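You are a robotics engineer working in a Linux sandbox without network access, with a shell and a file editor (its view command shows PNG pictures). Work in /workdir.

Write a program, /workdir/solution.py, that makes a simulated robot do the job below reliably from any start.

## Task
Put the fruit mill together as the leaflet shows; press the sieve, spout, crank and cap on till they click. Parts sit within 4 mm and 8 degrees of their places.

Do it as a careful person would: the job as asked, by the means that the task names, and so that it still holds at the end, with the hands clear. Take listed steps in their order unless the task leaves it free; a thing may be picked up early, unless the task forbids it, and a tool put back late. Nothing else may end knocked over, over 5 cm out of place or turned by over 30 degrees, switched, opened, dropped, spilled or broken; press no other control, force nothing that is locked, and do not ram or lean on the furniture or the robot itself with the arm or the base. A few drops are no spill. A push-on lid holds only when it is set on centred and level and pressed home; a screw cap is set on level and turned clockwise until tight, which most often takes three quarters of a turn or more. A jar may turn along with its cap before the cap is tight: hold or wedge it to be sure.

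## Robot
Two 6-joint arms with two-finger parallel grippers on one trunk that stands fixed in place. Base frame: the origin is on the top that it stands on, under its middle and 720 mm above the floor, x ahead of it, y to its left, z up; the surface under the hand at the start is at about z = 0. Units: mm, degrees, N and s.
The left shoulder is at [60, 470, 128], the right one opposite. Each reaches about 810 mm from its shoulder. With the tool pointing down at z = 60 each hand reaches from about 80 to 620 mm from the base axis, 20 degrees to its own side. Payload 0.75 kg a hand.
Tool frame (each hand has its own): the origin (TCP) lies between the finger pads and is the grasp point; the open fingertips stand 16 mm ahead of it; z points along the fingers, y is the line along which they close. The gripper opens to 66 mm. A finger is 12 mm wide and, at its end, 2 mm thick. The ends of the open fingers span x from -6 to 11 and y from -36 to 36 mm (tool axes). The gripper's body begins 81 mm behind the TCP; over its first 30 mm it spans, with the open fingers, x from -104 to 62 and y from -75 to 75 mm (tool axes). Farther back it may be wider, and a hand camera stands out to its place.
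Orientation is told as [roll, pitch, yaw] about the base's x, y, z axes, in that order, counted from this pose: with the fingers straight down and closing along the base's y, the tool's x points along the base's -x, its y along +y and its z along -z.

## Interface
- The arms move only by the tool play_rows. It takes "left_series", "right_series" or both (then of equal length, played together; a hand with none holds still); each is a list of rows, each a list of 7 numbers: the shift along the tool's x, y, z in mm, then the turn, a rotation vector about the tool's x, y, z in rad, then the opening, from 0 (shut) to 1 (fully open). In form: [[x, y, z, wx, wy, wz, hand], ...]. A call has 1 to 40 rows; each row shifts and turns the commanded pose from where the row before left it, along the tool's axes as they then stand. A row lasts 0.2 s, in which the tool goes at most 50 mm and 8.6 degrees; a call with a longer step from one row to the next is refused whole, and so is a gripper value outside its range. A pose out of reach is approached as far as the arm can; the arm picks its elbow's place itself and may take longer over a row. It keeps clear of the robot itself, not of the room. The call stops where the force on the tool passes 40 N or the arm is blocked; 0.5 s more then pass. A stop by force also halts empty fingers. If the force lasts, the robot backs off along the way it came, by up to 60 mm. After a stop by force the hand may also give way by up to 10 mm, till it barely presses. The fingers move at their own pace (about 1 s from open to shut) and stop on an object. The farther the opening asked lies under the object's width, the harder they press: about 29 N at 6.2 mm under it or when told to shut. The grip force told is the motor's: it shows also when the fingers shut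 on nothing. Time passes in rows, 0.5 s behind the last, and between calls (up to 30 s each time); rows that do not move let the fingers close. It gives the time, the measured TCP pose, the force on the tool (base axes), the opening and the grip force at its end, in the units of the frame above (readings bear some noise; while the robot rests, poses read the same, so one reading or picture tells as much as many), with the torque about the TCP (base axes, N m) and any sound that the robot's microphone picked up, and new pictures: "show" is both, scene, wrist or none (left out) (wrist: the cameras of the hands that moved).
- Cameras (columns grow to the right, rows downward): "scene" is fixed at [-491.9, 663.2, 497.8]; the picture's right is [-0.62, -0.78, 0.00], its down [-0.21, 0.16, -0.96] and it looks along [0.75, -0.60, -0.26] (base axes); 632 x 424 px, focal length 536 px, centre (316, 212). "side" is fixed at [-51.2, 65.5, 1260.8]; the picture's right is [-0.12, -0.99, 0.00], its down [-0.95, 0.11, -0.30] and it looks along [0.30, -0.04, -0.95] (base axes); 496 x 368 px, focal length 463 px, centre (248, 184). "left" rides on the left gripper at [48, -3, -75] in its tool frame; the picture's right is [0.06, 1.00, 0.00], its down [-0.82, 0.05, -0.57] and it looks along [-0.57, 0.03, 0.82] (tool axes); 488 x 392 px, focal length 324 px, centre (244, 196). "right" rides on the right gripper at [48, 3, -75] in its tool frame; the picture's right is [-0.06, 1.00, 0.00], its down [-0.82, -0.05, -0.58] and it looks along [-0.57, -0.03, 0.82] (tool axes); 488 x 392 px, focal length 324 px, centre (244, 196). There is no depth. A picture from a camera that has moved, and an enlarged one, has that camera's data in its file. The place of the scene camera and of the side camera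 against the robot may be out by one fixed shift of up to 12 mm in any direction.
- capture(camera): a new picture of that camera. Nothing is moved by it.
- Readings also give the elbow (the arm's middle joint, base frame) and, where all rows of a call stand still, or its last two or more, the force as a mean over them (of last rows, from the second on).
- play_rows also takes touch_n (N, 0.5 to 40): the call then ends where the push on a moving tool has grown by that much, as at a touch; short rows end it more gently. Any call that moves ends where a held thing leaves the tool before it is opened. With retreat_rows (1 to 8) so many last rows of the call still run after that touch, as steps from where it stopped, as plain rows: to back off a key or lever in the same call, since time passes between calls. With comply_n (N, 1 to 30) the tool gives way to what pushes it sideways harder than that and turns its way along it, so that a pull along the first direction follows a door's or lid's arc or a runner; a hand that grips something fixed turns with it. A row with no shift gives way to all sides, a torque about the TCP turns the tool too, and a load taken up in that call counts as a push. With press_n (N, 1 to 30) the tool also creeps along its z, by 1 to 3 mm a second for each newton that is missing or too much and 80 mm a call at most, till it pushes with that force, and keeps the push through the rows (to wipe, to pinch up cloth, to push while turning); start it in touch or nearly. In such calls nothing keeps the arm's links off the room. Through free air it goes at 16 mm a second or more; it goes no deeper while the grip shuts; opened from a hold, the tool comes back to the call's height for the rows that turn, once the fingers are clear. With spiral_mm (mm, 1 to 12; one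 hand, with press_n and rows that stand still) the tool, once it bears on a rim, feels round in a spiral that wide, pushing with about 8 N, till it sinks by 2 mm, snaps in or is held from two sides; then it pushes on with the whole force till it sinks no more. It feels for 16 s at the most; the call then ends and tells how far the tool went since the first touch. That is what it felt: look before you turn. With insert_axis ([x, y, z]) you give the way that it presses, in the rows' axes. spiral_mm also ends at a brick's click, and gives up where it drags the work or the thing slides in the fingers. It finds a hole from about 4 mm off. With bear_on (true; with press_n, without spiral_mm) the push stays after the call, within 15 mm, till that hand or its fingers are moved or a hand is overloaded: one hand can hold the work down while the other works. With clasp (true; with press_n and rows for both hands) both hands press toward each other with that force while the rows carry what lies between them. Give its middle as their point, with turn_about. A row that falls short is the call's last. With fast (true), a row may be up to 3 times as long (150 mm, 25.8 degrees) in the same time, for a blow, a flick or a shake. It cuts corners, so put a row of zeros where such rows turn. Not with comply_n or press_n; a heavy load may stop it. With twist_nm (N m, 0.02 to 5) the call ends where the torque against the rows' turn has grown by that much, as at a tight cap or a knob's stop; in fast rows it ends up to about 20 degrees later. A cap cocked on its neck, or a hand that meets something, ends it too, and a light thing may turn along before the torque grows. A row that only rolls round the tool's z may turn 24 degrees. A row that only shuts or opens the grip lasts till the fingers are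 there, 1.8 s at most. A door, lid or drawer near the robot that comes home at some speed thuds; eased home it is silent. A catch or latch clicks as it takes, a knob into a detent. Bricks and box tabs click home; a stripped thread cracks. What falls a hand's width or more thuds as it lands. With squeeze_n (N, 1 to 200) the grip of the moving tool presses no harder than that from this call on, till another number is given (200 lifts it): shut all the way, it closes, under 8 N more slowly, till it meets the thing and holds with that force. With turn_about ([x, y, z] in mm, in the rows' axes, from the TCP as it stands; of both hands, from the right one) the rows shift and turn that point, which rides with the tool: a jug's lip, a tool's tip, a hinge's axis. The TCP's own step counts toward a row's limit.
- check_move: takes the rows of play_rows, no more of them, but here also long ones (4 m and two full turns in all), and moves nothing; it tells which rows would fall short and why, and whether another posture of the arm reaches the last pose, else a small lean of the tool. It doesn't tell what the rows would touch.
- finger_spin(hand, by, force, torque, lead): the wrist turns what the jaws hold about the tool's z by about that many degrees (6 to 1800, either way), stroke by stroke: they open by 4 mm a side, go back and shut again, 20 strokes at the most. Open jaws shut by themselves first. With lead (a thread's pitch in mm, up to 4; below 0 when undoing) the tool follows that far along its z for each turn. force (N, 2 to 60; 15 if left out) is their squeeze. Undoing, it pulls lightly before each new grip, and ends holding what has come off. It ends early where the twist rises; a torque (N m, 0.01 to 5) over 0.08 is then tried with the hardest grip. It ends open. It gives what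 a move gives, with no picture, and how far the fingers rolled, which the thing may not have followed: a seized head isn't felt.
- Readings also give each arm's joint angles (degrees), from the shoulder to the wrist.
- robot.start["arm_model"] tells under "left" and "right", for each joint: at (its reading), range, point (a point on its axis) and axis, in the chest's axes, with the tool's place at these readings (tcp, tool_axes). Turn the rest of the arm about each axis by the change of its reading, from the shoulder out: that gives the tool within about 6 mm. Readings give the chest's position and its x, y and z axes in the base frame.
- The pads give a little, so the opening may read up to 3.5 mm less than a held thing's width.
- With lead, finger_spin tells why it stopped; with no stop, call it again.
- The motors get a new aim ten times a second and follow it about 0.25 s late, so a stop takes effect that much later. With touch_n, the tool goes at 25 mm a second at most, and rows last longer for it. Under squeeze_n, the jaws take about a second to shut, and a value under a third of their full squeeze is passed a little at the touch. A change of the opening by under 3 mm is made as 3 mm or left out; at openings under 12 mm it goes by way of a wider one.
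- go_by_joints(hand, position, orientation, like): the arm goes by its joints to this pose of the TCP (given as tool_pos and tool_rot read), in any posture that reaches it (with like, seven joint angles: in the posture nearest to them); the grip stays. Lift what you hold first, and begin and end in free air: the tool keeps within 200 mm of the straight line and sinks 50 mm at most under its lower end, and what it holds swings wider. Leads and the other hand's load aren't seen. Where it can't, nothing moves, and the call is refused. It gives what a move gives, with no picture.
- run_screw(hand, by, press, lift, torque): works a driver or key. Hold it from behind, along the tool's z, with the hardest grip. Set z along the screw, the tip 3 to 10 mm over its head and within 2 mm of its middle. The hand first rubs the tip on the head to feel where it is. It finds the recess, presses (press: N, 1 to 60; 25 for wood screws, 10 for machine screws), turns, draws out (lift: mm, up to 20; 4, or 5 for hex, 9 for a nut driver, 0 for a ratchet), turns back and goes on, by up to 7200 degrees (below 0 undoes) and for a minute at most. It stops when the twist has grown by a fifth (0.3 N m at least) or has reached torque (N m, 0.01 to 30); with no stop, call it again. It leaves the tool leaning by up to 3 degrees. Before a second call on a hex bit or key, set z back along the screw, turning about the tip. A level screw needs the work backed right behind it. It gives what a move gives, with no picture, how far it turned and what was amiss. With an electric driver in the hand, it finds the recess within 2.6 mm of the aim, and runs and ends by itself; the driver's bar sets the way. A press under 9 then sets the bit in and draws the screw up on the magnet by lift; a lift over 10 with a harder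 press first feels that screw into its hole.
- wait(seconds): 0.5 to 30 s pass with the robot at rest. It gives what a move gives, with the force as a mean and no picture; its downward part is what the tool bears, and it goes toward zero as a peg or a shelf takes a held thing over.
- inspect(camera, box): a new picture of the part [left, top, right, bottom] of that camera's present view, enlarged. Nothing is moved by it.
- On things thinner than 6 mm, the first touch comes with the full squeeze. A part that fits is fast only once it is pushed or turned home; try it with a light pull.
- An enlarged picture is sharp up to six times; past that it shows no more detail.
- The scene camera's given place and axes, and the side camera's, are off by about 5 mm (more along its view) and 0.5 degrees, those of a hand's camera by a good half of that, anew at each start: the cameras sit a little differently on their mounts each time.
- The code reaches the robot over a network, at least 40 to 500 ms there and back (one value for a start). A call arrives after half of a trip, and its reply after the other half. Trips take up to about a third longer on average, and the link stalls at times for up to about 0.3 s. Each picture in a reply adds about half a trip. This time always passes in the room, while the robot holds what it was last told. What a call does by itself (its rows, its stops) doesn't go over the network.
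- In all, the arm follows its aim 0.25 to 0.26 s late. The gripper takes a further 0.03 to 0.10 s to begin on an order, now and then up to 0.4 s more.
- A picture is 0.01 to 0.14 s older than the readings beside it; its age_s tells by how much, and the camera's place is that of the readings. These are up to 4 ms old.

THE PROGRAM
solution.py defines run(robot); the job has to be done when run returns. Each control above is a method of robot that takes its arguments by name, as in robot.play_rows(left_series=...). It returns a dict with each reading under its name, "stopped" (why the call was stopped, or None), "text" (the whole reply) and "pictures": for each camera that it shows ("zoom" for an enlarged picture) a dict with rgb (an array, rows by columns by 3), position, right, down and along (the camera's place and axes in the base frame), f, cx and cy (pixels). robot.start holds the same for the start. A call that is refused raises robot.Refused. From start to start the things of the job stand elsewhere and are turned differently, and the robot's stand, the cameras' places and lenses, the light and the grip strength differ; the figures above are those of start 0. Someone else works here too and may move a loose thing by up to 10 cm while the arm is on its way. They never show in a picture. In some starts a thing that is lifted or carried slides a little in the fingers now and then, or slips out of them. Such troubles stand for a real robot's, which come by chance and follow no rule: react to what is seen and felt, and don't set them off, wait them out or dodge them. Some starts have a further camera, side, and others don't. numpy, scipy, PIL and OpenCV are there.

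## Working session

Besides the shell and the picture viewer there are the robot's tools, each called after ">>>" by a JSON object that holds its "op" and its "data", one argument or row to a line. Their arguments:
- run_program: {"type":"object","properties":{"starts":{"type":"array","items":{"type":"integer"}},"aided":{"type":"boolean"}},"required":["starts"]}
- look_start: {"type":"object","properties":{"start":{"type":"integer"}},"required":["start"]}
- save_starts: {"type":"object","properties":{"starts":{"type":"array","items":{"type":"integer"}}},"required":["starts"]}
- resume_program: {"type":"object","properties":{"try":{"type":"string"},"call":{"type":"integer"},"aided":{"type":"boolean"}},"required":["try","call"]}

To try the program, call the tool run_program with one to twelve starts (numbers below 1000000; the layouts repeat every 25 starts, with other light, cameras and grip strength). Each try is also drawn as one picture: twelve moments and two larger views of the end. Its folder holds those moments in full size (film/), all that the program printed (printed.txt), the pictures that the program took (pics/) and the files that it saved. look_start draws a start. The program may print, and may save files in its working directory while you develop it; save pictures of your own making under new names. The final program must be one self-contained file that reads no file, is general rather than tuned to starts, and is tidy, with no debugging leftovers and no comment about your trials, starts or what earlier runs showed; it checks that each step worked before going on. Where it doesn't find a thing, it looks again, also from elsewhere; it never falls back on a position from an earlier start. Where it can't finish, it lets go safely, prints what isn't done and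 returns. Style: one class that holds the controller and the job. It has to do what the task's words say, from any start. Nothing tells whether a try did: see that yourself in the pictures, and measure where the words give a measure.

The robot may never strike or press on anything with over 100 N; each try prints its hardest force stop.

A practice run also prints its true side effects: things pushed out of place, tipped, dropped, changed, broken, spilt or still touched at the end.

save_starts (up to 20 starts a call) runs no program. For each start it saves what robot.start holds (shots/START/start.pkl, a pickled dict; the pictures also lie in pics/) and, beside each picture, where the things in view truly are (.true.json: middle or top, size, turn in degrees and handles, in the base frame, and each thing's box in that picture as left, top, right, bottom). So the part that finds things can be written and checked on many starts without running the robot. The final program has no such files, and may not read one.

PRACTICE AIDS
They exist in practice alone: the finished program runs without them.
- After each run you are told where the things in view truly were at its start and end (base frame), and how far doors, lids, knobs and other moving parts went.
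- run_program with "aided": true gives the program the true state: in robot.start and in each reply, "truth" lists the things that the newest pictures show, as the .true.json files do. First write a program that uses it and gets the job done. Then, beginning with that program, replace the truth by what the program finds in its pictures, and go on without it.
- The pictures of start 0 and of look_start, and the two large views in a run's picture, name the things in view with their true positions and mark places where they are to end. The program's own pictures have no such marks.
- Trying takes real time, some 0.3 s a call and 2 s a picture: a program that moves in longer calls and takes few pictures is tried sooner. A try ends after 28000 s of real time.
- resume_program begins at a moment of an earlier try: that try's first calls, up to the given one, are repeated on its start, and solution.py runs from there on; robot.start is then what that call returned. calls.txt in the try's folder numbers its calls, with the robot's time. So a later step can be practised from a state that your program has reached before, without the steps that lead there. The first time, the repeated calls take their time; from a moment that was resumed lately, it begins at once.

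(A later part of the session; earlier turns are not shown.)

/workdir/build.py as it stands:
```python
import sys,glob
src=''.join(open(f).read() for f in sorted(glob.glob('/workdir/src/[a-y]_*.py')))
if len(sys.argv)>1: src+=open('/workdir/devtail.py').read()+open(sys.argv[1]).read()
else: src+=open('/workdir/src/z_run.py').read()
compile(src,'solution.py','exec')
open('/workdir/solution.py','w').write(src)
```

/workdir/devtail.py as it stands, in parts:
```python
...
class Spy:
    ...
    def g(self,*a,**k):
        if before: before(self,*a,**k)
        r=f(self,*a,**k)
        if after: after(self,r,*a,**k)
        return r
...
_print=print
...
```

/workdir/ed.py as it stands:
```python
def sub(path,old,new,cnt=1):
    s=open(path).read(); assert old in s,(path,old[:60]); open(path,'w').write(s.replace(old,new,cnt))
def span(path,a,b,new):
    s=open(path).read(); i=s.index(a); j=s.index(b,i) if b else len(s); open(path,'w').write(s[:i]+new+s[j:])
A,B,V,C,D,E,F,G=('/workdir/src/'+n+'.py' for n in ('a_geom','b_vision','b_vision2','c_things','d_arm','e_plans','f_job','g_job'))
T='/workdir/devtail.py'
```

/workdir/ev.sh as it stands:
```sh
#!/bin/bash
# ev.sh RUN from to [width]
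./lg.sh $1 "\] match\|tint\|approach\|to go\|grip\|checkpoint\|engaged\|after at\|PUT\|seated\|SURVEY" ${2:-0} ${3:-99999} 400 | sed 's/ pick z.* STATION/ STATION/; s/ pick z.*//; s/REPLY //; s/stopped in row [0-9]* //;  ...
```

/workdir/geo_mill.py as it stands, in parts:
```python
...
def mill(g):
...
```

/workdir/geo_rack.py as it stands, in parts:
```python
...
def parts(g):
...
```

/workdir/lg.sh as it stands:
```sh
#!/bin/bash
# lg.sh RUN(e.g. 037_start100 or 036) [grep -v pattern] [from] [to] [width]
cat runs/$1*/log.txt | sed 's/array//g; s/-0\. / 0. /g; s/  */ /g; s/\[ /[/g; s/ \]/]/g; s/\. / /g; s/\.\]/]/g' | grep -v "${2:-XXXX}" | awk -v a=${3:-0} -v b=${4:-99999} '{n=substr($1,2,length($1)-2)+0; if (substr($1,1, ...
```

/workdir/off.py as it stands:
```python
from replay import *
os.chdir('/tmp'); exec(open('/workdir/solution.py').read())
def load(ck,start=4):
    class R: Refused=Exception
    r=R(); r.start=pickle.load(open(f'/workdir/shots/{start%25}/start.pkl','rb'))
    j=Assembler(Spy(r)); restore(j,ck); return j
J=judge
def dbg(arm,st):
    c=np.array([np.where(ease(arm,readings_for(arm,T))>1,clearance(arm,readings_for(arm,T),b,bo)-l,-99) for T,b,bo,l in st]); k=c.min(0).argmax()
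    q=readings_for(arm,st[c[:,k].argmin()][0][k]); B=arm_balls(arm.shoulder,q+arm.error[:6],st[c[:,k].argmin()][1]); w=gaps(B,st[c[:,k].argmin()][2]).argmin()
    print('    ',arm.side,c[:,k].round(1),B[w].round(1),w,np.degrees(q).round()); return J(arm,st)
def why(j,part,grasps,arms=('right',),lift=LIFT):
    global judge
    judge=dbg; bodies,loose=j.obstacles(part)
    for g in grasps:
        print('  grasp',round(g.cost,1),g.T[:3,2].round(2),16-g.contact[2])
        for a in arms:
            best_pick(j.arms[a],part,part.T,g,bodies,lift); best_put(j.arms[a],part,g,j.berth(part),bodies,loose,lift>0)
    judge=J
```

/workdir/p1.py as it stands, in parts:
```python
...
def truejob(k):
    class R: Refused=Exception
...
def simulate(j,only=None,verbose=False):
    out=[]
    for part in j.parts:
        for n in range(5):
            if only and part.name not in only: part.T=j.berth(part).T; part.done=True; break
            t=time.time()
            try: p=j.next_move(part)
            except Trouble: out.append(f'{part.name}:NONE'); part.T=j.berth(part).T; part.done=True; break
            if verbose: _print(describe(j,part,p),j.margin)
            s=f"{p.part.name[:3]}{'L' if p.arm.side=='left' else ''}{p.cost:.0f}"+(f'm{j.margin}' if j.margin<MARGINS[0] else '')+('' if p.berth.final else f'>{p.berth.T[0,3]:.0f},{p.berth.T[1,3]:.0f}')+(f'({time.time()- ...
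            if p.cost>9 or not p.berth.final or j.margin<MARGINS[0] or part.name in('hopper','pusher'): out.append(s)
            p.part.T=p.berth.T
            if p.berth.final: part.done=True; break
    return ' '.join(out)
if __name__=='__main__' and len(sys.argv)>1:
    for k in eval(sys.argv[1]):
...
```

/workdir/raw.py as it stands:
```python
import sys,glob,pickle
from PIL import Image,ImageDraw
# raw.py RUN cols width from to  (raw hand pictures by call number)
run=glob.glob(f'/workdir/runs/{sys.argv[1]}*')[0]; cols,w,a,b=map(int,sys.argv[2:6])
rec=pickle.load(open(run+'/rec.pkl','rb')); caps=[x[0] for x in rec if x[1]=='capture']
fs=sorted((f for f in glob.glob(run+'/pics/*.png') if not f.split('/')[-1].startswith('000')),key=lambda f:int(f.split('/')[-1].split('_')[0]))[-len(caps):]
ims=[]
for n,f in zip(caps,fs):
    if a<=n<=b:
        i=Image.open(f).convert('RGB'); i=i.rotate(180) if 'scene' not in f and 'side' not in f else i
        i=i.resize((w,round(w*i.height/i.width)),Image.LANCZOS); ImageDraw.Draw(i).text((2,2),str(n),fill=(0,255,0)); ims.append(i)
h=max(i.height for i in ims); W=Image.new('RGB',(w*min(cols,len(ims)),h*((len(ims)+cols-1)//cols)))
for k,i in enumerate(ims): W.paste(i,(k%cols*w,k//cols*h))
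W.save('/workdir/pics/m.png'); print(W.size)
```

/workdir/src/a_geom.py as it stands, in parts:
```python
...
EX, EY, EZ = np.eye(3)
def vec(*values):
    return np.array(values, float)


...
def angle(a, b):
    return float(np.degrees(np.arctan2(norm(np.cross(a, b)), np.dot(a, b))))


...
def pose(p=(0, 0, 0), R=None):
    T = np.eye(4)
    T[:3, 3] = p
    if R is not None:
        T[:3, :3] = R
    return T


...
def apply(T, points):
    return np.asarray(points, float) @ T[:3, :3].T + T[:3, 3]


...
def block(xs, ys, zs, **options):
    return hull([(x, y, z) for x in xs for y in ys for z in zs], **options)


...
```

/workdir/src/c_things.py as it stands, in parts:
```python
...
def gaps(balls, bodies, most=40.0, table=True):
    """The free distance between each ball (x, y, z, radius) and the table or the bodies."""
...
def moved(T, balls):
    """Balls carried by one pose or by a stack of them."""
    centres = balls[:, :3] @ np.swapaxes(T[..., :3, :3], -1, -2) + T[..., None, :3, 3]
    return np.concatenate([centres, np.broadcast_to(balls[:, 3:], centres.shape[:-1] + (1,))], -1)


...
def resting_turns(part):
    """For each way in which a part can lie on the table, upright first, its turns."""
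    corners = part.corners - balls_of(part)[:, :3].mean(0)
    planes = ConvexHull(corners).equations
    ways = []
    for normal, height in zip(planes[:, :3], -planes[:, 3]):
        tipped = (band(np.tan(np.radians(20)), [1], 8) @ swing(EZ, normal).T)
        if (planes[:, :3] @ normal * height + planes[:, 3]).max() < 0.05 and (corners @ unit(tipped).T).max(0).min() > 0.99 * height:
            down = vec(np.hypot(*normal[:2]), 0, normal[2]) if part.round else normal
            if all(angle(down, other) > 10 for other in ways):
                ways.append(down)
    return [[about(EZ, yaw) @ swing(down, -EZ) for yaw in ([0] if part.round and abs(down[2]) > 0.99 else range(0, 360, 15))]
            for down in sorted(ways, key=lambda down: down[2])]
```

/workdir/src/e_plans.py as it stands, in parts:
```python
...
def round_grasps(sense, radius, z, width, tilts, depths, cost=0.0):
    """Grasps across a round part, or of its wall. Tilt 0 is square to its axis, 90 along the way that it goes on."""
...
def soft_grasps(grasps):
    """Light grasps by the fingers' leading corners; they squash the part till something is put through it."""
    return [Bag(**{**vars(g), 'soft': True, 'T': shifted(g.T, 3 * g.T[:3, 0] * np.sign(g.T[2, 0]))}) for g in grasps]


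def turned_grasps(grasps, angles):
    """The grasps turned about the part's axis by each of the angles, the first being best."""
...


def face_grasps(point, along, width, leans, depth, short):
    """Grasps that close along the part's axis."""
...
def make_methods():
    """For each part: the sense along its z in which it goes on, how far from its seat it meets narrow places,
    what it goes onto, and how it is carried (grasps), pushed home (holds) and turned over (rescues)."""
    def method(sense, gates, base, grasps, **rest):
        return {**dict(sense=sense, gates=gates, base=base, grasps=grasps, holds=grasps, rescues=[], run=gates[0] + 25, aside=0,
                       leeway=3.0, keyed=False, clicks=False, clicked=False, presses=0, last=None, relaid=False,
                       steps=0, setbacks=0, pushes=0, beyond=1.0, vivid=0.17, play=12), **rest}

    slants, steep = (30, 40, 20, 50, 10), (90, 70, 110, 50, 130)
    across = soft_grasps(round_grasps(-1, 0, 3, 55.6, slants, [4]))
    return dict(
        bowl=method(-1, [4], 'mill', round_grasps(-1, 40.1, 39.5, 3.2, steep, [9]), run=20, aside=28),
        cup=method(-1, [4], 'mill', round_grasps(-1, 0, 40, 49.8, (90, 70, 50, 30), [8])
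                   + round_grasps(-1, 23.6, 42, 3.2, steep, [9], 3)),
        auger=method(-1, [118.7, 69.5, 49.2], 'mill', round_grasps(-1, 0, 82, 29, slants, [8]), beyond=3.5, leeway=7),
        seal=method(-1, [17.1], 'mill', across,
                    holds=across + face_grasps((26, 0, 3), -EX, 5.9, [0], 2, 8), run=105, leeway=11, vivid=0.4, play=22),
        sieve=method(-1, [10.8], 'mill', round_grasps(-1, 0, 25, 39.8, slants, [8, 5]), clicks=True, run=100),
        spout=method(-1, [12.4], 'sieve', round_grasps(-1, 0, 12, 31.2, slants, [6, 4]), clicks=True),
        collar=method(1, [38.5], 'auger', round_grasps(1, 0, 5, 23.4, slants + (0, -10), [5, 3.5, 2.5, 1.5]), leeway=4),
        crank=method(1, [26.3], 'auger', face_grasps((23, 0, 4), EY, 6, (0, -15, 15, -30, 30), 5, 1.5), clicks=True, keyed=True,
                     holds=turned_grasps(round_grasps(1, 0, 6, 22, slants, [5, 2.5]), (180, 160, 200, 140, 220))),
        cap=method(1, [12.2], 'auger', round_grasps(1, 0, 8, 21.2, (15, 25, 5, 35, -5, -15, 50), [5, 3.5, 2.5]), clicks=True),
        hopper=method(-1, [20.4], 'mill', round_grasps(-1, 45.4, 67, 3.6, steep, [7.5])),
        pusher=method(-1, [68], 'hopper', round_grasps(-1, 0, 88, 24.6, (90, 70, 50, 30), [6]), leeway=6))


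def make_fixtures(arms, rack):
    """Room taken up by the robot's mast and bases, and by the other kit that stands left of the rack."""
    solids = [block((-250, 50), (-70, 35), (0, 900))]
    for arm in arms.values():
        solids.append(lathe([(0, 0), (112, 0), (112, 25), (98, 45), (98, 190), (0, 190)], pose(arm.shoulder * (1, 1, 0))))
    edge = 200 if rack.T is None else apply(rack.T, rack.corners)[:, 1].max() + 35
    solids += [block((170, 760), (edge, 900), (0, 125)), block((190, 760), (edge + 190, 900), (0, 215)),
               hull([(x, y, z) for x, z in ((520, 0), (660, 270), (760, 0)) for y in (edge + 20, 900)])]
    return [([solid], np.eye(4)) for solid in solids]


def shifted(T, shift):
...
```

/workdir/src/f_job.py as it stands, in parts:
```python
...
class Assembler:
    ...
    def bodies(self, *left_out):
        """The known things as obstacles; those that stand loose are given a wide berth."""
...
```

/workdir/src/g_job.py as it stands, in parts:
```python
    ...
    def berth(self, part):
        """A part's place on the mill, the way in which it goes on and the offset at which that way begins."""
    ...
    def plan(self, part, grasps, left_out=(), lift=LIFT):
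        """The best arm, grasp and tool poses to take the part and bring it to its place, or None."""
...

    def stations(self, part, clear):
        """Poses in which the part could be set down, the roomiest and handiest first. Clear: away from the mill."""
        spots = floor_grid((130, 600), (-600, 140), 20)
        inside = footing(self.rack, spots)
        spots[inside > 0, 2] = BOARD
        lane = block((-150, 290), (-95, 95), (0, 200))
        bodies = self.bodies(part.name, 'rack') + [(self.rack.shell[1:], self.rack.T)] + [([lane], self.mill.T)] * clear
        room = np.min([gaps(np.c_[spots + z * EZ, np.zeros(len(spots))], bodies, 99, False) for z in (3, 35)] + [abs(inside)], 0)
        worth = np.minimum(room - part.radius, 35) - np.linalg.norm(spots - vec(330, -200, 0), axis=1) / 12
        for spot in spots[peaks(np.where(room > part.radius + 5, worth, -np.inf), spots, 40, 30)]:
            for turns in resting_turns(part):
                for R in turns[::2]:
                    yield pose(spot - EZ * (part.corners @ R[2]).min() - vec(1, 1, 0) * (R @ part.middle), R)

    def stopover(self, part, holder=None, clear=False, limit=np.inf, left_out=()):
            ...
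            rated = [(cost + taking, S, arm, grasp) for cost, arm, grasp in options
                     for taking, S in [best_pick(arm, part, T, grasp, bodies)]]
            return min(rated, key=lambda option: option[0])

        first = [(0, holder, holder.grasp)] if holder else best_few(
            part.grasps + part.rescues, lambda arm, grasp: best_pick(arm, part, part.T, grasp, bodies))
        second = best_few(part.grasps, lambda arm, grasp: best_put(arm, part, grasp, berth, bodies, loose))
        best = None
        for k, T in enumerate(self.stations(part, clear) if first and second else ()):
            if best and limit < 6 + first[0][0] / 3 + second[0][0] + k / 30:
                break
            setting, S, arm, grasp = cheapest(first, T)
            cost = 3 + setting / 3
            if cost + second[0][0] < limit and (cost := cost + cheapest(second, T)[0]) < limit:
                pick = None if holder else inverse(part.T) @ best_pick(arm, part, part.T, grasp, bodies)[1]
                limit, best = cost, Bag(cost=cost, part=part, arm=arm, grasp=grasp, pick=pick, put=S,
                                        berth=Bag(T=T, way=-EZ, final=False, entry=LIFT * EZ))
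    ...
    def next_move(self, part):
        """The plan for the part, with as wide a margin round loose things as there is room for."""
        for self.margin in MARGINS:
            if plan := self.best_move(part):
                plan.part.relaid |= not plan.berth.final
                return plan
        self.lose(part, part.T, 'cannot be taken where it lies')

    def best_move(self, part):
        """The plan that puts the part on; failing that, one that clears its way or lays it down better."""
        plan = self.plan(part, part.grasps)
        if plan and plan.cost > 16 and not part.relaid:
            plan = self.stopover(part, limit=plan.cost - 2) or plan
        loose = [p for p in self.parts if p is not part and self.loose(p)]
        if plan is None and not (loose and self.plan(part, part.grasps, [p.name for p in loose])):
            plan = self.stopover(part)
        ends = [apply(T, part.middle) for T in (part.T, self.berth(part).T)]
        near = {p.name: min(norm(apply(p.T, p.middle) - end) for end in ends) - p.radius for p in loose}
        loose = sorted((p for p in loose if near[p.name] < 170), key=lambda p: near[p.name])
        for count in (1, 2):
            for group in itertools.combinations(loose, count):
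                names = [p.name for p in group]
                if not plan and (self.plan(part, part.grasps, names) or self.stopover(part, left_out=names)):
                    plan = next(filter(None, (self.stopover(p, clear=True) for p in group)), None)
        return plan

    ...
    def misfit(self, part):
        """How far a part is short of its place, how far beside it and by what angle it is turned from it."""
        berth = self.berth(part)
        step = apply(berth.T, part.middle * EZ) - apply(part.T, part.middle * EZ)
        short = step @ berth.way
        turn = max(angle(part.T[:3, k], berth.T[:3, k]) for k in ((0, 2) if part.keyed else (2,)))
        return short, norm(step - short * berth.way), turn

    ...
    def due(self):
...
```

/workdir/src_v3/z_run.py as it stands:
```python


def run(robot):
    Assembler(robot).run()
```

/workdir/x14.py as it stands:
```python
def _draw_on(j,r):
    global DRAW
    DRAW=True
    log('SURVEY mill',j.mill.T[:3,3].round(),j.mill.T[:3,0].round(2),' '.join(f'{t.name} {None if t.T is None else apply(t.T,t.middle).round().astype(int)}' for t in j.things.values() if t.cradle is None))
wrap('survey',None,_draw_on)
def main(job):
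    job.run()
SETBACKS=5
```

```bash
cd /workdir; python3 - <<'E'
from ed import *
sub(G,'''        ends = [apply(T, part.middle) for T in (part.T, self.berth(part).T)]
''','''        berth = self.berth(part)
        ends = [apply(T, part.middle) for T in (part.T, berth.T, shifted(berth.T, berth.entry))]
''')
E
python3 build.py x14.py
./ev.sh 039_start105 365 400 | head; cat > p2.py <<'E'
exec(open('/workdir/p1.py').read().split("if __name__")[0])
j=truejob(4); rng=np.random.default_rng(1)
for name in sys.argv[1].split(','):
    part=j.things[name]; idx=j.parts.index(part); keep=[(p.T,p.done) for p in j.parts]
    for w,turns in enumerate(resting_turns(part)):
        res=[]
        for trial in range(int(sys.argv[2])):
            for p,(T,d) in zip(j.parts,keep): p.T,p.done,p.relaid=T,d,False
            for p in j.parts[:idx]: p.T,p.done=j.berth(p).T,True
            while True:
                spot=vec(rng.uniform(150,500),rng.uniform(-450,-20),0); R=turns[rng.integers(len(turns))]
                T=pose(spot-EZ*(part.corners@R[2]).min()-vec(1,1,0)*(R@part.middle),R); j.margin=1
                if gaps(moved(T,part.balls),j.bodies(name),table=False).min()>8: break
            part.T=T; s=''; t=time.time()
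            for n in range(4):
                try: p=j.next_move(part)
                except Trouble: s+='NONE'; break
                s+=(p.part.name[:3] if p.part is not part else '')+f'{p.cost:.0f}'+('' if p.berth.final else '>'); p.part.T=p.berth.T
                if p.berth.final: break
            res.append(s+(f'({time.time()-t:.0f}s)' if time.time()-t>15 else ''))
        _print(name,w,'z',turns[0][:,2].round(2),' '.join(res),flush=True)
    for p,(T,d) in zip(j.parts,keep): p.T,p.done=T,d
E
export OMP_NUM_THREADS=1; (timeout 560 python3 p2.py bowl,cup,auger,seal,sieve,spout 6 > /tmp/a.out 2>&1 &  timeout 560 python3 p2.py collar,crank,cap,hopper,pusher 6 > /tmp/b.out 2>&1; wait); cat /tmp/a.out /tmp/b.out
```

```text
[368] None heard: snap
[369] press 7 7 6 7 10 11 12 14 13 13 11! 2 side [-0.01 -5.1] drag 10
[373] SITS cap True [1 1.3 0.3] True
[373] hopper: right cost 0.8 g0.0 w3.6 d7.5
[376] TROUBLE the hopper is not where it was seen
[377] FIND AGAIN hopper [437.32 -411.9 37.54]
[384] FOUND hopper [469 -336 37] [0 0 1]
[384] hopper: right cost 0.8 g0.0 w3.6 d7.5
bowl 0 z [0. 0. 1.] 1 1 1 1 1 1
bowl 1 z [0.93 0.   0.37] 11 6 14 10 NONE 6
bowl 2 z [ 0.  0. -1.] NONE NONE NONE NONE NONE NONE
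Traceback (most recent call last):
  File "/workdir/p2.py", line 4, in <module>
    part=j.things[name]; idx=j.parts.index(part); keep=[(p.T,p.done) for p in j.parts]
                             ~~~~~~~~~~~~~^^^^^^
ValueError: The truth value of an array with more than one element is ambiguous. Use a.any() or a.all()
Traceback (most recent call last):
  File "/workdir/p2.py", line 4, in <module>
    part=j.things[name]; idx=j.parts.index(part); keep=[(p.T,p.done) for p in j.parts]
                             ~~~~~~~~~~~~~^^^^^^
ValueError: The truth value of an array with more than one element is ambiguous. Use a.any() or a.all()
```

```bash
cd /workdir; sed -i 's/idx=j.parts.index(part)/idx=[p.name for p in j.parts].index(name)/' p2.py; export OMP_NUM_THREADS=1; (timeout 560 python3 p2.py cup,auger,seal,sieve,spout 6 > /tmp/a.out 2>&1 &  timeout 560 python3 p2.py collar,crank,cap,hopper,pusher 6 > /tmp/b.out 2>&1; wait); cat /tmp/a.out /tmp/b.out
```

```text
cup 0 z [0. 0. 1.] 2 2 2 2 2 2
cup 1 z [0.99 0.   0.1 ] hop4>12>2 16 pus4>12 hop4>pus4>11 13>2 hop4>hop4>hop4>hop4>
cup 2 z [ 0.  0. -1.] NONE NONE NONE NONE NONE NONE
auger 0 z [ 1.    0.   -0.03] 7 hop4>3 hop4>7 6 NONE 3
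seal 0 z [0. 0. 1.] NONE NONE NONE NONE NONE NONE
seal 1 z [ 0.  0. -1.] NONE NONE NONE NONE NONE NONE
sieve 0 z [0. 0. 1.] 12 9 8 9 11 8
sieve 1 z [ 0.98  0.   -0.19] 5 hop4>5 hop4>7 4 5 4
sieve 2 z [ 0.  0. -1.] NONE NONE NONE NONE NONE NONE
spout 0 z [0. 0. 1.] 7 9 7 11 20 13>3
spout 1 z [1. 0. 0.] hop4>3 3 4 hop4>4 6 4
spout 2 z [ 0.96  0.   -0.26] 11>3 8 hop4>9 6 pus4>4 4
spout 3 z [ 0.  0. -1.] NONE NONE NONE NONE NONE NONE
collar 0 z [0. 0. 1.] NONE NONE NONE NONE NONE NONE
collar 1 z [1. 0. 0.] 7 8 hop4>7 hop4>16 7 13
collar 2 z [ 0.  0. -1.] 19 hop4>13>7 13>7 14>7 hop4>13>7 hop4>13>7
crank 0 z [-0.58 -0.08  0.81] NONE NONE NONE NONE NONE NONE
crank 1 z [-0.56  0.23  0.8 ] NONE NONE NONE NONE NONE NONE
crank 2 z [0. 1. 0.] NONE 7 hop4>7 10 7 7
crank 3 z [ 0. -1.  0.] NONE NONE NONE NONE NONE NONE
crank 4 z [ 0.13  0.   -0.99] NONE NONE NONE NONE NONE NONE
cap 0 z [0. 0. 1.] NONE NONE NONE NONE NONE NONE
cap 1 z [1. 0. 0.] 4 4 hop4>4 hop4>4 pus4>4 5
cap 2 z [ 0.  0. -1.] 11>4 15>4 11>4 pus4>10>4 11>4 13>4
hopper 0 z [0. 0. 1.] 1 1 1 1 1 1
hopper 1 z [0.88 0.   0.48] 12 10 7 4 6 8
hopper 2 z [ 0.  0. -1.] NONE NONE NONE NONE NONE NONE
pusher 0 z [0. 0. 1.] 5 1 1 1 1 1
pusher 1 z [ 1.    0.   -0.07] NONE NONE 10>1 12>1 NONE NONE
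pusher 2 z [ 0.  0. -1.] NONE NONE NONE NONE NONE NONE
```

```bash
cd /workdir; cat > p3.py <<'E'
exec(open('/workdir/p1.py').read().split("if __name__")[0])
j=truejob(4); name=sys.argv[1]; part=j.things[name]; idx=[p.name for p in j.parts].index(name)
for p in j.parts[:idx]: p.T,p.done=j.berth(p).T,True
for p in j.parts[idx:]:
    if p.cradle is None: p.T=None
R=resting_turns(part)[int(sys.argv[2])]; R=R[int(sys.argv[3])%len(R)]; spot=vec(200,-300,0)
part.T=pose(spot-EZ*(part.corners@R[2]).min()-vec(1,1,0)*(R@part.middle),R)
why(j,part,eval(sys.argv[4]))
E
python3 p3.py pusher 1 0 "part.grasps[4:]"; python3 p3.py seal 0 0 "part.grasps[6:8]"
```

```text
  grasp 5.0 [-0.64 -0.   -0.77] 6.0
     right [-11.7 -12.2 -14.6 -18.3  -2. ] [ 365.3 -311.   117.6   14. ] 101 [  9.  29. 110.  32.  98. 157.]
     right [27.3 25.4 35.  43.5 39.5 37. ] [ 329.8 -174.4  231.5    4.6] 49 [  51.  -15.  114.  -19.   44. -150.]
  grasp 13.0 [-0.64 -0.   -0.77] 6.0
     right [-29.3 -29.8 -22.1 -20.2 -21. ] [ 400.2 -300.4    2.8   27. ] 113 [ 14.  30. 119.  36.  89. -25.]
     right [30.3 27.7 35.  43.5 39.5 37. ] [ 344.1 -204.2  226.7    2.9] 38 [  26.   12.   82.   39.   96. -104.]
  grasp 7.5 [-0.87 -0.   -0.5 ] 6.0
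     right [-11.4 -11.9  -8.    0.8   1.5] [ 331.  -342.6   42.8   11. ] 110 [  6.  19. 134.  48.  75. 139.]
     right [18.2 17.3 34.5 43.5 39.5 37. ] [ 390.1 -204.9  230.     7. ] 62 [ 17.   6. 102.  61.  83.  73.]
  grasp 15.5 [-0.87 -0.   -0.5 ] 6.0
     right [-12.3 -12.8 -11.9   1.  -13.1] [ 379.3 -324.9  127.3   27. ] 114 [ 20.   5. 125.  28.  80.   3.]
     right [23.9 22.6 34.6 43.5 39.5 37. ] [ 349.4 -217.5  231.8    5.7] 60 [  20.   17.   86.   56.  101. -111.]
  grasp 2.5 [-0.64 -0.   -0.77] 4.0
     right [-1.3 -1.8 10.3 35.  35. ] [ 166.  -301.    -0.3    0.9] 0 [ 65.  17. 123. -16.  77. -16.]
     right [ 0.6  3.6 24.1 43.5  4.5 16.1] [ 330.5 -212.6   89.6    0.9] 0 [  22.   -6.  140.   91.   36. -158.]
  grasp 10.5 [-0.64 -0.   -0.77] 4.0
     right [-1.2 -1.7 10.4 35.  35. ] [ 234.  -301.1   -0.2    0.9] 6 [ 65.  16. 124. -16.  78. 164.]
     right [ 0.6  3.6 24.1 43.5  4.5  7.8] [ 368.4 -212.7   79.4    0.9] 6 [ 12.  27. 103.  60.  95. 110.]
```

```bash
cd /workdir; python3 - <<'E'
from ed import *
span(E,"    slants, steep = ","def make_fixtures",'''    slants, steep, inverted = (30, 40, 20, 50, 10), (90, 70, 110, 50, 130), (-50, -35, -65)
    across = soft_grasps(round_grasps(-1, 0, 3, 55.6, slants, [4]) + round_grasps(-1, 0, 5.4, 55.6, (50, 60), [4], 5))
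    leans = (0, -15, 15, -30, 30)
    knob = turned_grasps(round_grasps(1, 0, -30, 21.6, (45, 0, -45, 25), [7]), (90, -90))
    return dict(
        bowl=method(-1, [4], 'mill', round_grasps(-1, 40.1, 39.5, 3.2, steep, [9]), run=20, aside=28,
                    rescues=round_grasps(-1, 0, 4, 59.6, inverted, [6])),
        cup=method(-1, [4], 'mill', round_grasps(-1, 0, 40, 49.8, (90, 70, 50, 30), [8])
                   + round_grasps(-1, 23.6, 42, 3.2, steep, [9], 3),
                   rescues=round_grasps(-1, 0, 30, 47.7, [0], [8]) + round_grasps(-1, 0, 14, 44.5, inverted, [8])),
        auger=method(-1, [118.7, 69.5, 49.2], 'mill', round_grasps(-1, 0, 82, 29, slants, [8]), beyond=3.5, leeway=7,
                     rescues=round_grasps(-1, 0, 45, 31, (0, -25), [8])),
        seal=method(-1, [17.1], 'mill', across, holds=across + face_grasps((26, 0, 3), -EX, 5.9, [0], 2, 8),
                    run=105, leeway=11, vivid=0.4, play=22, reversible=True),
        sieve=method(-1, [10.8], 'mill', round_grasps(-1, 0, 25, 39.8, slants, [8, 5]), clicks=True, run=100,
                     rescues=round_grasps(-1, 0, 25, 39.8, (-10, -35, -50), [8])),
        spout=method(-1, [12.4], 'sieve', round_grasps(-1, 0, 12, 31.2, slants, [6, 4]), clicks=True,
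                     rescues=round_grasps(-1, 0, 12, 31.2, (-10, -35, -50), [6])),
        collar=method(1, [38.5], 'auger', round_grasps(1, 0, 5, 23.4, slants + (0, -10), [5, 3.5, 2.5, 1.5]),
                      leeway=4, reversible=True),
        crank=method(1, [26.3], 'auger', face_grasps((23, 0, 4), EY, 6, leans, 5, 1.5) + face_grasps((23, 0, 4), -EY, 6, leans, 5, 1.5),
                     holds=turned_grasps(round_grasps(1, 0, 6, 22, slants, [5, 2.5]), (180, 160, 200, 140, 220)),
                     rescues=[Bag(**{**vars(g), 'T': shifted(g.T, 65.2 * EX)}) for g in knob]
                     + turned_grasps(round_grasps(1, 0, 12, 22, (-45, -60), [3]), (90, -90)), clicks=True, keyed=True),
        cap=method(1, [12.2], 'auger', round_grasps(1, 0, 8, 21.2, (15, 25, 5, 35, -5, -15, 50), [5, 3.5, 2.5]), clicks=True,
                   rescues=round_grasps(1, 0, 11, 21.2, inverted, [5, 3.5])),
        hopper=method(-1, [20.4], 'mill', round_grasps(-1, 45.4, 67, 3.6, steep, [7.5]),
                      rescues=round_grasps(-1, 0, 11, 30.8, (-20, -35, -50, -5, 10), [6])),
        pusher=method(-1, [68], 'hopper', round_grasps(-1, 0, 88, 24.6, (90, 70, 50, 30, 40), [6]), leeway=6,
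                      rescues=round_grasps(-1, 0, 60, 14.4, (0, 20, 45, -20, -45), [6])))


''')
sub(E,"vivid=0.17, play=12)","vivid=0.17, play=12, reversible=False)")
sub(C,"            if all(angle(down, other) > 10 for other in ways):","            if all(angle(down, other) > 10 for other in ways + [-part.sense * EZ] * part.reversible):")
span(G,"    def stations(self, part, clear):","        spots = floor_grid",'''    def stations(self, part, clear):
        """Poses in which the part could be set down, the roomiest and handiest first.

        Clear: away from the mill and from the part whose turn it is."""
''')
sub(G,'''        lane = block((-150, 290), (-95, 95), (0, 200))
        bodies = self.bodies(part.name, 'rack') + [(self.rack.shell[1:], self.rack.T)] + [([lane], self.mill.T)] * clear
''','''        bodies = self.bodies(part.name, 'rack') + [(self.rack.shell[1:], self.rack.T)]
        if clear:
            bodies.append(([block((-150, 290), (-95, 95), (0, 200))], self.mill.T))
            if (due := self.due()) and due.T is not None and due is not part:
                bodies.append(([block((-130, 130), (-130, 130), (0, 200))], pose(due.T[:3, 3] * (1, 1, 0))))
''')
sub(G,"for group in itertools.combinations(loose, count):","for group in itertools.combinations([p for p in loose if p.relaid < 3], count):")
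sub(G,"plan.part.relaid |= not plan.berth.final","plan.part.relaid += not plan.berth.final")
sub(E,"relaid=False","relaid=0")
E
python3 build.py x14.py; export OMP_NUM_THREADS=1; (timeout 560 python3 p2.py bowl,cup,auger,seal,sieve,spout 6 > /tmp/a.out 2>&1 &  timeout 560 python3 p2.py collar,crank,cap,hopper,pusher 6 > /tmp/b.out 2>&1; wait); cat /tmp/a.out /tmp/b.out
```

```text
bowl 0 z [0. 0. 1.] 1 1 1 1 1 1
bowl 1 z [0.93 0.   0.37] 11 6 14 10 NONE 6
collar 0 z [1. 0. 0.] pus4>7 7 7 14 8 12
collar 1 z [ 0.  0. -1.] 13>7 13>7 18 hop4>13>7 13>7 13>7
crank 0 z [-0.58 -0.08  0.81] NONE NONE NONE NONE NONE NONE
crank 1 z [-0.56  0.23  0.8 ] NONE NONE NONE 14>7 NONE NONE
crank 2 z [0. 1. 0.] hop4>7 7 7 7 7 7
crank 3 z [ 0. -1.  0.] 7 10 11 7 NONE 7
crank 4 z [ 0.13  0.   -0.99] NONE(23s) hop4>13>7 17>11 20>13 20>13 16>11
cap 0 z [0. 0. 1.] 13>4 12>4 NONE(18s) 12>4 hop4>12>4 13>4
cap 1 z [1. 0. 0.] 7 pus4>5 hop4>4 4 4 12>4
cap 2 z [ 0.  0. -1.] 11>4 11>4 hop4>11>4 11>4 11>4 11>4
hopper 0 z [0. 0. 1.] 1 1 1 1 1 1
hopper 1 z [0.88 0.   0.48] 4 13 6 4 13 6
hopper 2 z [ 0.  0. -1.] 12>4 12>4 12>4 12>4 12>4 12>4
pusher 0 z [0. 0. 1.] 1 1 1 1 1 1
pusher 1 z [ 1.    0.   -0.07] 9>1 10 12 13>10 13>10 12
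pusher 2 z [ 0.  0. -1.] 16>10 16>10 15>10 16>10 15>10 16>10
```

```bash
cd /workdir; python3 - <<'E'
from ed import *
sub(G,"for k, T in enumerate(self.stations(part, clear) if first and second else ()):","for k, T in zip(range(160), self.stations(part, clear) if first and second else ()):")
sub(E,''', run=20, aside=28,
                    rescues=round_grasps(-1, 0, 4, 59.6, inverted, [6])),''',", run=20, aside=28),")
E
python3 build.py x14.py; export OMP_NUM_THREADS=1; (timeout 300 python3 p2.py cup,auger,seal,sieve,spout 6 > /tmp/a.out 2>&1 &  timeout 300 python3 p1.py "range(25)" > /tmp/b.out 2>&1; wait); cat /tmp/a.out /tmp/b.out | sed 's/\[ *//; s/\.\]//'
```

```text
cup 0 z 0. 0. 1 2 2 2 2 2 2
cup 1 z 0.99 0.   0.1 ] hop4>9>2 16 pus4>12 hop4>pus4>11(16s) 12>2 hop4>12
cup 2 z 0.  0. -1 21>11 18>11 18>11 18>11 19>11 18>11
auger 0 z 1.    0.   -0.03] 7 hop4>3 hop4>7 6 6>3 3
seal 0 z 0. 0. 1 19 15 hop4>15 17 hop4>15 21
sieve 0 z 0. 0. 1 8 17 14 15 8 12
sieve 1 z 0.98  0.   -0.19] 6 hop4>4 4 hop4>7 5 4
sieve 2 z 0.  0. -1 12>4 9>4 12>4 10>4 9>4 12>4
spout 0 z 0. 0. 1 hop4>7 13 20 14 7 17
spout 1 z 1. 0. 0 3 4 hop4>3 6 4 4
spout 2 z 0.96  0.   -0.26] hop4>4 6 pus4>4 4 hop4>5 pus4>7
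spout 3 z 0.  0. -1 14>6 14>6 14>6 pus4>9>3 14>6 14>6
0 355. -178 colL10 cap13 hop1 pus1
1 355. -128 hop4>170,-100 capL11 hop1 pus5
2 355. -178 colL10 cap13 hop1 pus1
3 355. -178 colL10 capL15 hop1 pus1
4 355. -178 colL10 cap15 hop1 pus1
5 355. -228 col11>250,-214 cap12 hop1 pus5
6 305. -128 cra10 capL10 hop1 pus1
7 305. -128 hop4>550,-460 cup13 capL10 hop1 pus1
8 305. -128 capL10 hop8 pus1
9 355. -178 colL10 capL15 hop8 pus1
10 355. -128 cra9 capL11 hop4 pus5
11 305. -128 cra10 capL10 hop1 pus1
12 305. -128 capL10 hop4 pus9
13 305. -128 cra10 capL10 hop1 pus1
14 305. -128 cra10 capL10 hop4 pus1
15 355. -128 hop4>330,-520 sea14 cra14 capL11 hop1 pus13>186,-238(11s) pus10
16 355. -178 hop4>550,-520 colL10 cap14 hop1 pus1
17 305. -128 capL10 hop1 pus1
18 355. -278 pus4>550,-600 col13 hop1 pus1
19 355. -178 pus7>130,-240 colL10 cap14 hop4 pus3
20 305. -128 capL10 hop1 pus1
21 355. -178 colL10 capL15 hop8 pus1
22 355. -228 col10>250,-214 hop1 pus1
23 305. -228 col9 hop1 pus1
24 305. -128 hop4>510,-460 cra10 capL10 hop1 pus1
```

```bash
cd /workdir; python3 - <<'E'
from ed import *
sub(G,'''            bodies.append(([block((-150, 290), (-95, 95), (0, 200))], self.mill.T))
''','''            bodies += [([block((-150, 290), (-95, 95), (0, 200))], self.mill.T),
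                       ([block((-190, 190), (-200, 200), (0, 200))], self.rack.T)]
''')
sub(G,"Clear: away from the mill and from the part whose turn it is.","Clear: away from the mill, the rack and the part whose turn it is.")
E
python3 build.py x14.py; export OMP_NUM_THREADS=1; timeout 300 python3 p1.py "[1,7,15,16,19,24]"
```

```text
1 [ 355. -128.] hop4>550,-460 capL11 hop1 pus5
7 [ 305. -128.] hop4>550,-460 cup13 capL10 hop1 pus1
15 [ 355. -128.] hop4>330,-520 sea14 cra14 capL11 hop1 pus13>186,-238(8s) pus10
16 [ 355. -178.] hop4>550,-520 colL10 cap14 hop1 pus1
19 [ 355. -178.] pus4>590,-500 colL10 cap14 hop4 pus1
24 [ 305. -128.] hop4>510,-460 cra10 capL10 hop1 pus1
```

>>> {"op": "run_program", "data": {
  "starts": [107,108,109,112,115,118]
}}

```text
start 107: the program ran to its end; ended at 1098 s after 469 calls; force stops 0; side effects: none; picture: runs/043_start107/film.png
truly, at the start (base frame, mm): pulp bowl middle [220.0, -389.0, 24.0], turned 98.0 degrees; peel cup middle [7.0, -245.0, 26.0], turned -74.0 degrees; auger middle [102.0, 62.0, 40.0], turned -89.0 degrees; mill seal middle [262.0, 156.0, 40.0], turned -6.0 degrees; brass collar middle [253.0, 100.0, 40.0], turned -117.0 degrees; hopper middle [387.0, -207.0, 37.0], turned -109.0 degrees; pusher middle [192.0, -218.0, 49.0], turned -18.0 degrees; cone sieve middle [175.0, 122.0, 40.0], turned 95.0 degrees; peel spout middle [187.0, 21.0, 40.0], turned 95.0 degrees; crank middle [314.0, 32.0, 41.0], turned 7.0 degrees; crank cap middle [332.0, 119.0, 40.0], turned 100.0 degrees; leaflet middle [583.0, 552.0, 133.0], turned -90.0 degrees; press handle middle [365.0, 362.0, 17.0], turned -90.0 degrees; cross beam middle [440.0, 322.0, 31.0], turned -90.0 degrees; drain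 disc middle [280.0, 372.0, 13.0], turned -90.0 degrees; spindle middle [285.0, 257.0, 65.0], turned -90.0 degrees
truly, at the end (base frame, mm): pulp bowl middle [304.0, -214.0, 32.0], turned 62.0 degrees; peel cup middle [305.0, -291.0, 34.0], turned -164.0 degrees; auger middle [305.0, -156.0, 104.0], turned 180.0 degrees; mill seal middle [305.0, -167.0, 104.0], turned -2.0 degrees; brass collar middle [305.0, -94.0, 104.0], turned -180.0 degrees; hopper middle [305.0, -137.0, 168.0], turned 106.0 degrees; pusher middle [305.0, -138.0, 186.0], turned 162.0 degrees; cone sieve middle [305.0, -214.0, 105.0], turned 0.0 degrees; peel spout middle [305.0, -264.0, 105.0], turned 8.0 degrees; crank middle [308.0, -56.0, 72.0], turned -179.0 degrees; crank cap middle [305.0, -63.0, 104.0], turned -180.0 degrees; spindle middle [285.0, 257.0, 65.0], turned -90.0 degrees; drain disc middle [280.0, 372.0, 13.0], turned -90.0 degrees; press handle middle [365.0, 362.0, 17.0], turned -90.0 degrees; hopper holder middle [375.0, -455.0, 11.0], turned -90.0 degrees; parts board middle [317.0, 322.0, 20.0], turned -90.0 degrees
[68] the bowl is not where it was seen
The mill is put together.
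calls 469 real 723

start 108: the program ran to its end; ended at 1106 s after 482 calls; force stops 0; side effects: none; picture: runs/043_start108/film.png
truly, at the start (base frame, mm): pulp bowl middle [161.0, -105.0, 24.0], turned 173.0 degrees; peel cup middle [365.0, -363.0, 26.0], turned -72.0 degrees; auger middle [116.0, 65.0, 40.0], turned -93.0 degrees; mill seal middle [282.0, 148.0, 40.0], turned -10.0 degrees; brass collar middle [269.0, 92.0, 40.0], turned -121.0 degrees; hopper middle [403.0, -251.0, 31.0], turned 80.0 degrees; pusher middle [185.0, -303.0, 49.0], turned 49.0 degrees; cone sieve middle [193.0, 120.0, 40.0], turned 91.0 degrees; peel spout middle [198.0, 19.0, 40.0], turned 91.0 degrees; crank middle [325.0, 21.0, 41.0], turned 3.0 degrees; crank cap middle [349.0, 106.0, 40.0], turned 97.0 degrees; drying rack middle [243.0, 71.0, 17.0], turned -87.0 degrees; spindle middle [285.0, 257.0, 65.0], turned -90.0 degrees; leaflet middle [557.0, -168.0, 133.0], turned -91.0 degrees; wing nut middle [365.0, 254.0, 19.0], turned -90.0 degrees; wing nut middle [200.0, 254.0, 19.0], turned -90.0 degrees
truly, at the end (base frame, mm): pulp bowl middle [306.0, -215.0, 32.0], turned -10.0 degrees; peel cup middle [306.0, -292.0, 34.0], turned 38.0 degrees; auger middle [305.0, -156.0, 104.0], turned -180.0 degrees; mill seal middle [305.0, -167.0, 104.0], turned -171.0 degrees; brass collar middle [305.0, -94.0, 103.0], turned -180.0 degrees; hopper middle [305.0, -135.0, 168.0], turned -141.0 degrees; pusher middle [304.0, -135.0, 186.0], turned -173.0 degrees; cone sieve middle [305.0, -214.0, 105.0], turned 0.0 degrees; peel spout middle [305.0, -264.0, 105.0], turned 176.0 degrees; crank middle [303.0, -56.0, 72.0], turned -1.0 degrees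; crank cap middle [305.0, -63.0, 104.0], turned -180.0 degrees; spindle middle [285.0, 257.0, 65.0], turned -90.0 degrees; hopper holder middle [375.0, -455.0, 11.0], turned -90.0 degrees; press handle middle [365.0, 362.0, 17.0], turned -90.0 degrees; washer middle [195.0, 382.0, 19.0], turned -90.0 degrees; parts board middle [318.0, 322.0, 20.0], turned -90.0 degrees
[453] a pose is beyond the right arm
The mill is put together.
calls 482 real 743

start 109: the program ran to its end; ended at 1221 s after 493 calls; force stops 0; side effects: none; picture: runs/043_start109/film.png
truly, at the start (base frame, mm): pulp bowl middle [234.0, -467.0, 24.0], turned 5.0 degrees; peel cup middle [230.0, -308.0, 26.0], turned -66.0 degrees; auger middle [209.0, 21.0, 40.0], turned -90.0 degrees; mill seal middle [371.0, 111.0, 40.0], turned -7.0 degrees; brass collar middle [362.0, 55.0, 40.0], turned -119.0 degrees; hopper middle [475.0, -291.0, 31.0], turned -50.0 degrees; pusher middle [451.0, -434.0, 49.0], turned 101.0 degrees; cone sieve middle [284.0, 78.0, 40.0], turned 94.0 degrees; peel spout middle [294.0, -22.0, 40.0], turned 94.0 degrees; crank middle [421.0, -14.0, 41.0], turned 6.0 degrees; crank cap middle [440.0, 72.0, 40.0], turned 99.0 degrees; leaflet middle [634.0, 502.0, 133.0], turned -90.0 degrees; press handle middle [415.0, 312.0, 17.0], turned -90.0 degrees; hopper holder middle [425.0, -505.0, 11.0], turned -90.0 degrees; drain disc middle [330.0, 322.0, 13.0], turned -90.0 degrees; washer middle [245.0, 332.0, 19.0], turned -90.0 degrees
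truly, at the end (base frame, mm): pulp bowl middle [356.0, -266.0, 32.0], turned 115.0 degrees; peel cup middle [357.0, -342.0, 34.0], turned -26.0 degrees; auger middle [355.0, -205.0, 104.0], turned -180.0 degrees; mill seal middle [355.0, -217.0, 104.0], turned -180.0 degrees; brass collar middle [355.0, -143.0, 104.0], turned -180.0 degrees; hopper middle [356.0, -185.0, 168.0], turned -25.0 degrees; pusher middle [357.0, -185.0, 186.0], turned 32.0 degrees; cone sieve middle [355.0, -264.0, 105.0], turned 179.0 degrees; peel spout middle [355.0, -314.0, 105.0], turned 7.0 degrees; crank middle [359.0, -105.0, 72.0], turned -179.0 degrees; crank cap middle [355.0, -113.0, 104.0], turned -179.0 degrees; washer middle [245.0, 332.0, 19.0], turned -90.0 degrees; drain disc middle [330.0, 322.0, 13.0], turned -90.0 degrees; hopper holder middle [425.0, -505.0, 11.0], turned -90.0 degrees; spindle middle [335.0, 207.0, 65.0], turned -90.0 degrees; washer middle [245.0, 267.0, 19.0], turned -90.0 degrees
[450] a pose is beyond the right arm
The mill is put together.
calls 493 real 782

start 112: the program ran to its end; ended at 1140 s after 519 calls; force stops 0; side effects: none; picture: runs/043_start112/film.png
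truly, at the start (base frame, mm): pulp bowl middle [393.0, -213.0, 24.0], turned -27.0 degrees; peel cup middle [186.0, -151.0, 26.0], turned -83.0 degrees; auger middle [93.0, 63.0, 40.0], turned -94.0 degrees; mill seal middle [261.0, 142.0, 40.0], turned -11.0 degrees; brass collar middle [248.0, 87.0, 40.0], turned -122.0 degrees; hopper middle [450.0, -463.0, 31.0], turned -143.0 degrees; pusher middle [15.0, -269.0, 49.0], turned -125.0 degrees; cone sieve middle [172.0, 116.0, 40.0], turned 90.0 degrees; peel spout middle [175.0, 15.0, 40.0], turned 90.0 degrees; crank middle [302.0, 15.0, 41.0], turned 2.0 degrees; crank cap middle [327.0, 99.0, 40.0], turned 95.0 degrees; drying rack middle [221.0, 66.0, 17.0], turned -88.0 degrees; spindle middle [285.0, 257.0, 65.0], turned -90.0 degrees; hopper holder middle [315.0, -441.0, 11.0], turned -78.0 degrees; leaflet middle [568.0, -169.0, 133.0], turned -90.0 degrees; wing nut middle [200.0, 254.0, 19.0], turned -90.0 degrees
truly, at the end (base frame, mm): pulp bowl middle [307.0, -215.0, 32.0], turned -124.0 degrees; peel cup middle [305.0, -291.0, 34.0], turned 38.0 degrees; auger middle [305.0, -156.0, 104.0], turned -180.0 degrees; mill seal middle [305.0, -167.0, 104.0], turned -1.0 degrees; brass collar middle [305.0, -94.0, 104.0], turned -180.0 degrees; hopper middle [305.0, -137.0, 168.0], turned -153.0 degrees; pusher middle [305.0, -137.0, 186.0], turned -48.0 degrees; cone sieve middle [305.0, -214.0, 105.0], turned 0.0 degrees; peel spout middle [305.0, -264.0, 105.0], turned 2.0 degrees; crank middle [303.0, -56.0, 72.0], turned -1.0 degrees; crank cap middle [305.0, -63.0, 104.0], turned -179.0 degrees; spindle middle [285.0, 257.0, 65.0], turned -90.0 degrees; hopper holder middle [315.0, -441.0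, 11.0], turned -78.0 degrees; drain disc middle [280.0, 372.0, 13.0], turned -90.0 degrees; washer middle [195.0, 382.0, 19.0], turned -90.0 degrees; parts board middle [317.0, 322.0, 20.0], turned -90.0 degrees
[492] a pose is beyond the right arm
The mill is put together.
calls 519 real 766

start 115: the program ran to its end; ended at 1651 s after 672 calls; force stops 0; side effects: mill hopper on the floor; picture: runs/043_start115/film.png
truly, at the start (base frame, mm): pulp bowl middle [113.0, -228.0, 24.0], turned -69.0 degrees; peel cup middle [168.0, -103.0, 26.0], turned -48.0 degrees; auger middle [236.0, 101.0, 40.0], turned -96.0 degrees; mill seal middle [406.0, 176.0, 40.0], turned -13.0 degrees; brass collar middle [391.0, 121.0, 40.0], turned -124.0 degrees; hopper middle [305.0, -310.0, 45.0], turned 135.0 degrees; pusher middle [487.0, -203.0, 16.0], turned 100.0 degrees; cone sieve middle [316.0, 151.0, 40.0], turned 89.0 degrees; peel spout middle [317.0, 50.0, 40.0], turned 88.0 degrees; crank middle [444.0, 47.0, 41.0], turned 0.0 degrees; crank cap middle [471.0, 131.0, 40.0], turned 94.0 degrees; spindle middle [335.0, 257.0, 65.0], turned -90.0 degrees; drying rack middle [364.0, 100.0, 17.0], turned -90.0 degrees; wing nut middle [250.0, 254.0, 19.0], turned -90.0 degrees; wing nut middle [415.0, 254.0, 19.0], turned -90.0 degrees; washer middle [245.0, 317.0, 19.0], turned -90.0 degrees
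truly, at the end (base frame, mm): pulp bowl middle [357.0, -219.0, 34.0], turned -47.0 degrees; peel cup middle [356.0, -292.0, 34.0], turned -84.0 degrees; auger middle [355.0, -156.0, 104.0], turned -180.0 degrees; mill seal middle [355.0, -166.0, 104.0], turned -179.0 degrees; brass collar middle [355.0, -94.0, 103.0], turned -180.0 degrees; hopper middle [210.0, -1254.0, -689.0], turned 129.0 degrees; pusher middle [487.0, -203.0, 16.0], turned 100.0 degrees; cone sieve middle [355.0, -214.0, 105.0], turned 180.0 degrees; peel spout middle [355.0, -264.0, 105.0], turned 6.0 degrees; crank middle [353.0, -56.0, 72.0], turned 0.0 degrees; crank cap middle [355.0, -63.0, 104.0], turned -1.0 degrees; washer middle [245.0, 382.0, 19.0], turned -90.0 degrees; spindle middle [335.0, 257.0, 65.0], turned -90.0 degrees; drain disc middle [330.0, 372.0, 13.0], turned -90.0 degrees; press handle middle [415.0, 362.0, 17.0], turned -90.0 degrees; hopper holder middle [425.0, -455.0, 11.0], turned -90.0 degrees
[62] the hopper is not where it was seen
[476] the hopper is not where it was seen
[527] the hopper is nowhere to be seen
[574] the hopper is nowhere to be seen
[618] the hopper is not where it was seen
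[669] the hopper is nowhere to be seen
Not done: hopper, pusher
calls 672 real 1026

start 118: the program ran to its end; ended at 1063 s after 475 calls; force stops 0; side effects: none; picture: runs/043_start118/film.png
truly, at the start (base frame, mm): pulp bowl middle [152.0, -276.0, 24.0], turned -126.0 degrees; peel cup middle [270.0, -323.0, 26.0], turned 46.0 degrees; auger middle [180.0, -59.0, 40.0], turned -94.0 degrees; mill seal middle [348.0, 21.0, 40.0], turned -11.0 degrees; brass collar middle [334.0, -35.0, 40.0], turned -122.0 degrees; hopper middle [230.0, -578.0, 37.0], turned 61.0 degrees; pusher middle [346.0, -449.0, 57.0], turned 131.0 degrees; cone sieve middle [258.0, -6.0, 40.0], turned 90.0 degrees; peel spout middle [262.0, -107.0, 40.0], turned 90.0 degrees; crank middle [389.0, -107.0, 41.0], turned 2.0 degrees; crank cap middle [414.0, -22.0, 40.0], turned 95.0 degrees; press basket middle [295.0, 587.0, 38.0], turned -90.0 degrees; hopper holder middle [425.0, -605.0, 11.0], turned -90.0 degrees; juice beaker middle [250.0, 677.0, 21.0], turned -90.0 degrees; juice pan middle [441.0, 602.0, 12.0], turned -90.0 degrees; leaflet middle [589.0, -305.0, 133.0], turned -88.0 degrees
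truly, at the end (base frame, mm): pulp bowl middle [355.0, -366.0, 32.0], turned 64.0 degrees; peel cup middle [355.0, -442.0, 34.0], turned -4.0 degrees; auger middle [355.0, -306.0, 104.0], turned -180.0 degrees; mill seal middle [355.0, -317.0, 104.0], turned -1.0 degrees; brass collar middle [355.0, -244.0, 104.0], turned -180.0 degrees; hopper middle [354.0, -287.0, 168.0], turned 59.0 degrees; pusher middle [355.0, -288.0, 186.0], turned 33.0 degrees; cone sieve middle [355.0, -364.0, 105.0], turned 3.0 degrees; peel spout middle [355.0, -414.0, 105.0], turned 1.0 degrees; crank middle [354.0, -206.0, 72.0], turned -4.0 degrees; crank cap middle [355.0, -213.0, 104.0], turned -167.0 degrees; press basket middle [295.0, 587.0, 38.0], turned -90.0 degrees; hopper holder middle [425.0, -605.0, 11.0], turned -90.0 degrees; juice beaker middle [250.0, 677.0, 21.0], turned -90.0 degrees; juice pan middle [441.0, 602.0, 12.0], turned -90.0 degrees; washer middle [245.0, 232.0, 19.0], turned -90.0 degrees
[380] the hopper is not where it was seen
The mill is put together.
calls 475 real 732
```

```bash
cd /workdir; ./lg.sh 043_start115 'match mill\|match loaded\|match rack\|tint\|match hopper 0.[01]' 40 100 190 | cut -c1-170; python3 raw.py 043_start115 5 320 41 75
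```

```text
[42] checkpoint survey
[42] SURVEY mill [356 -126 0] [0 -1 -0] mill [356 -203 76] leaflet [613 -146 134] rack [354 108 16] holder [426 -445 15] bowl [110 -227 23] cup [162 -100 24] hopper [303 
[42] hopper: right cost 3.7 g0.0 w3.6 d7.5 pick z[0 0 -1] x[-1 -0.2 0] put z[0 0 -1] x[-1 0 0] STATION [270 -560 0] z[0 0 1]
[43] grip 21.6 -> 21.7 0.0
[46] match hopper 0.49 321 [3.9 -5.6 0.1] [0 -0.3 0]
[47] approach 1.0/-0.3
[48] match hopper 0.42 247 [0 -0.4 0.3] [-0.1 0.2 0]
[49] approach 0.1/0.8
[50] grip 0 -> 2.2 33.0
[51] match hopper 0.39 184 [0.3 -0.2 1.1] [0.1 0.2 0.1]
[53] match hopper 0.39 186 [-0.3 -0.1 0.3] [0.2 -0.4 -0.1]
[53] PUT hopper [270 -560 0]
[55] match hopper 0.4 186 [-0.1 0 0.4] [0.2 0 0]
[57] approach 0.3/-1.2 0.4/0.2
[59] REPLY None heard: thud
[59] grip 10.6 -> 10.2 0.1
[61] grip 66.0 -> 65.5 0.0
[62] TROUBLE the hopper is not where it was seen
[62] checkpoint trouble62
[62] FIND AGAIN hopper [269.53 -559.39 35.79]
(1600, 771)
```

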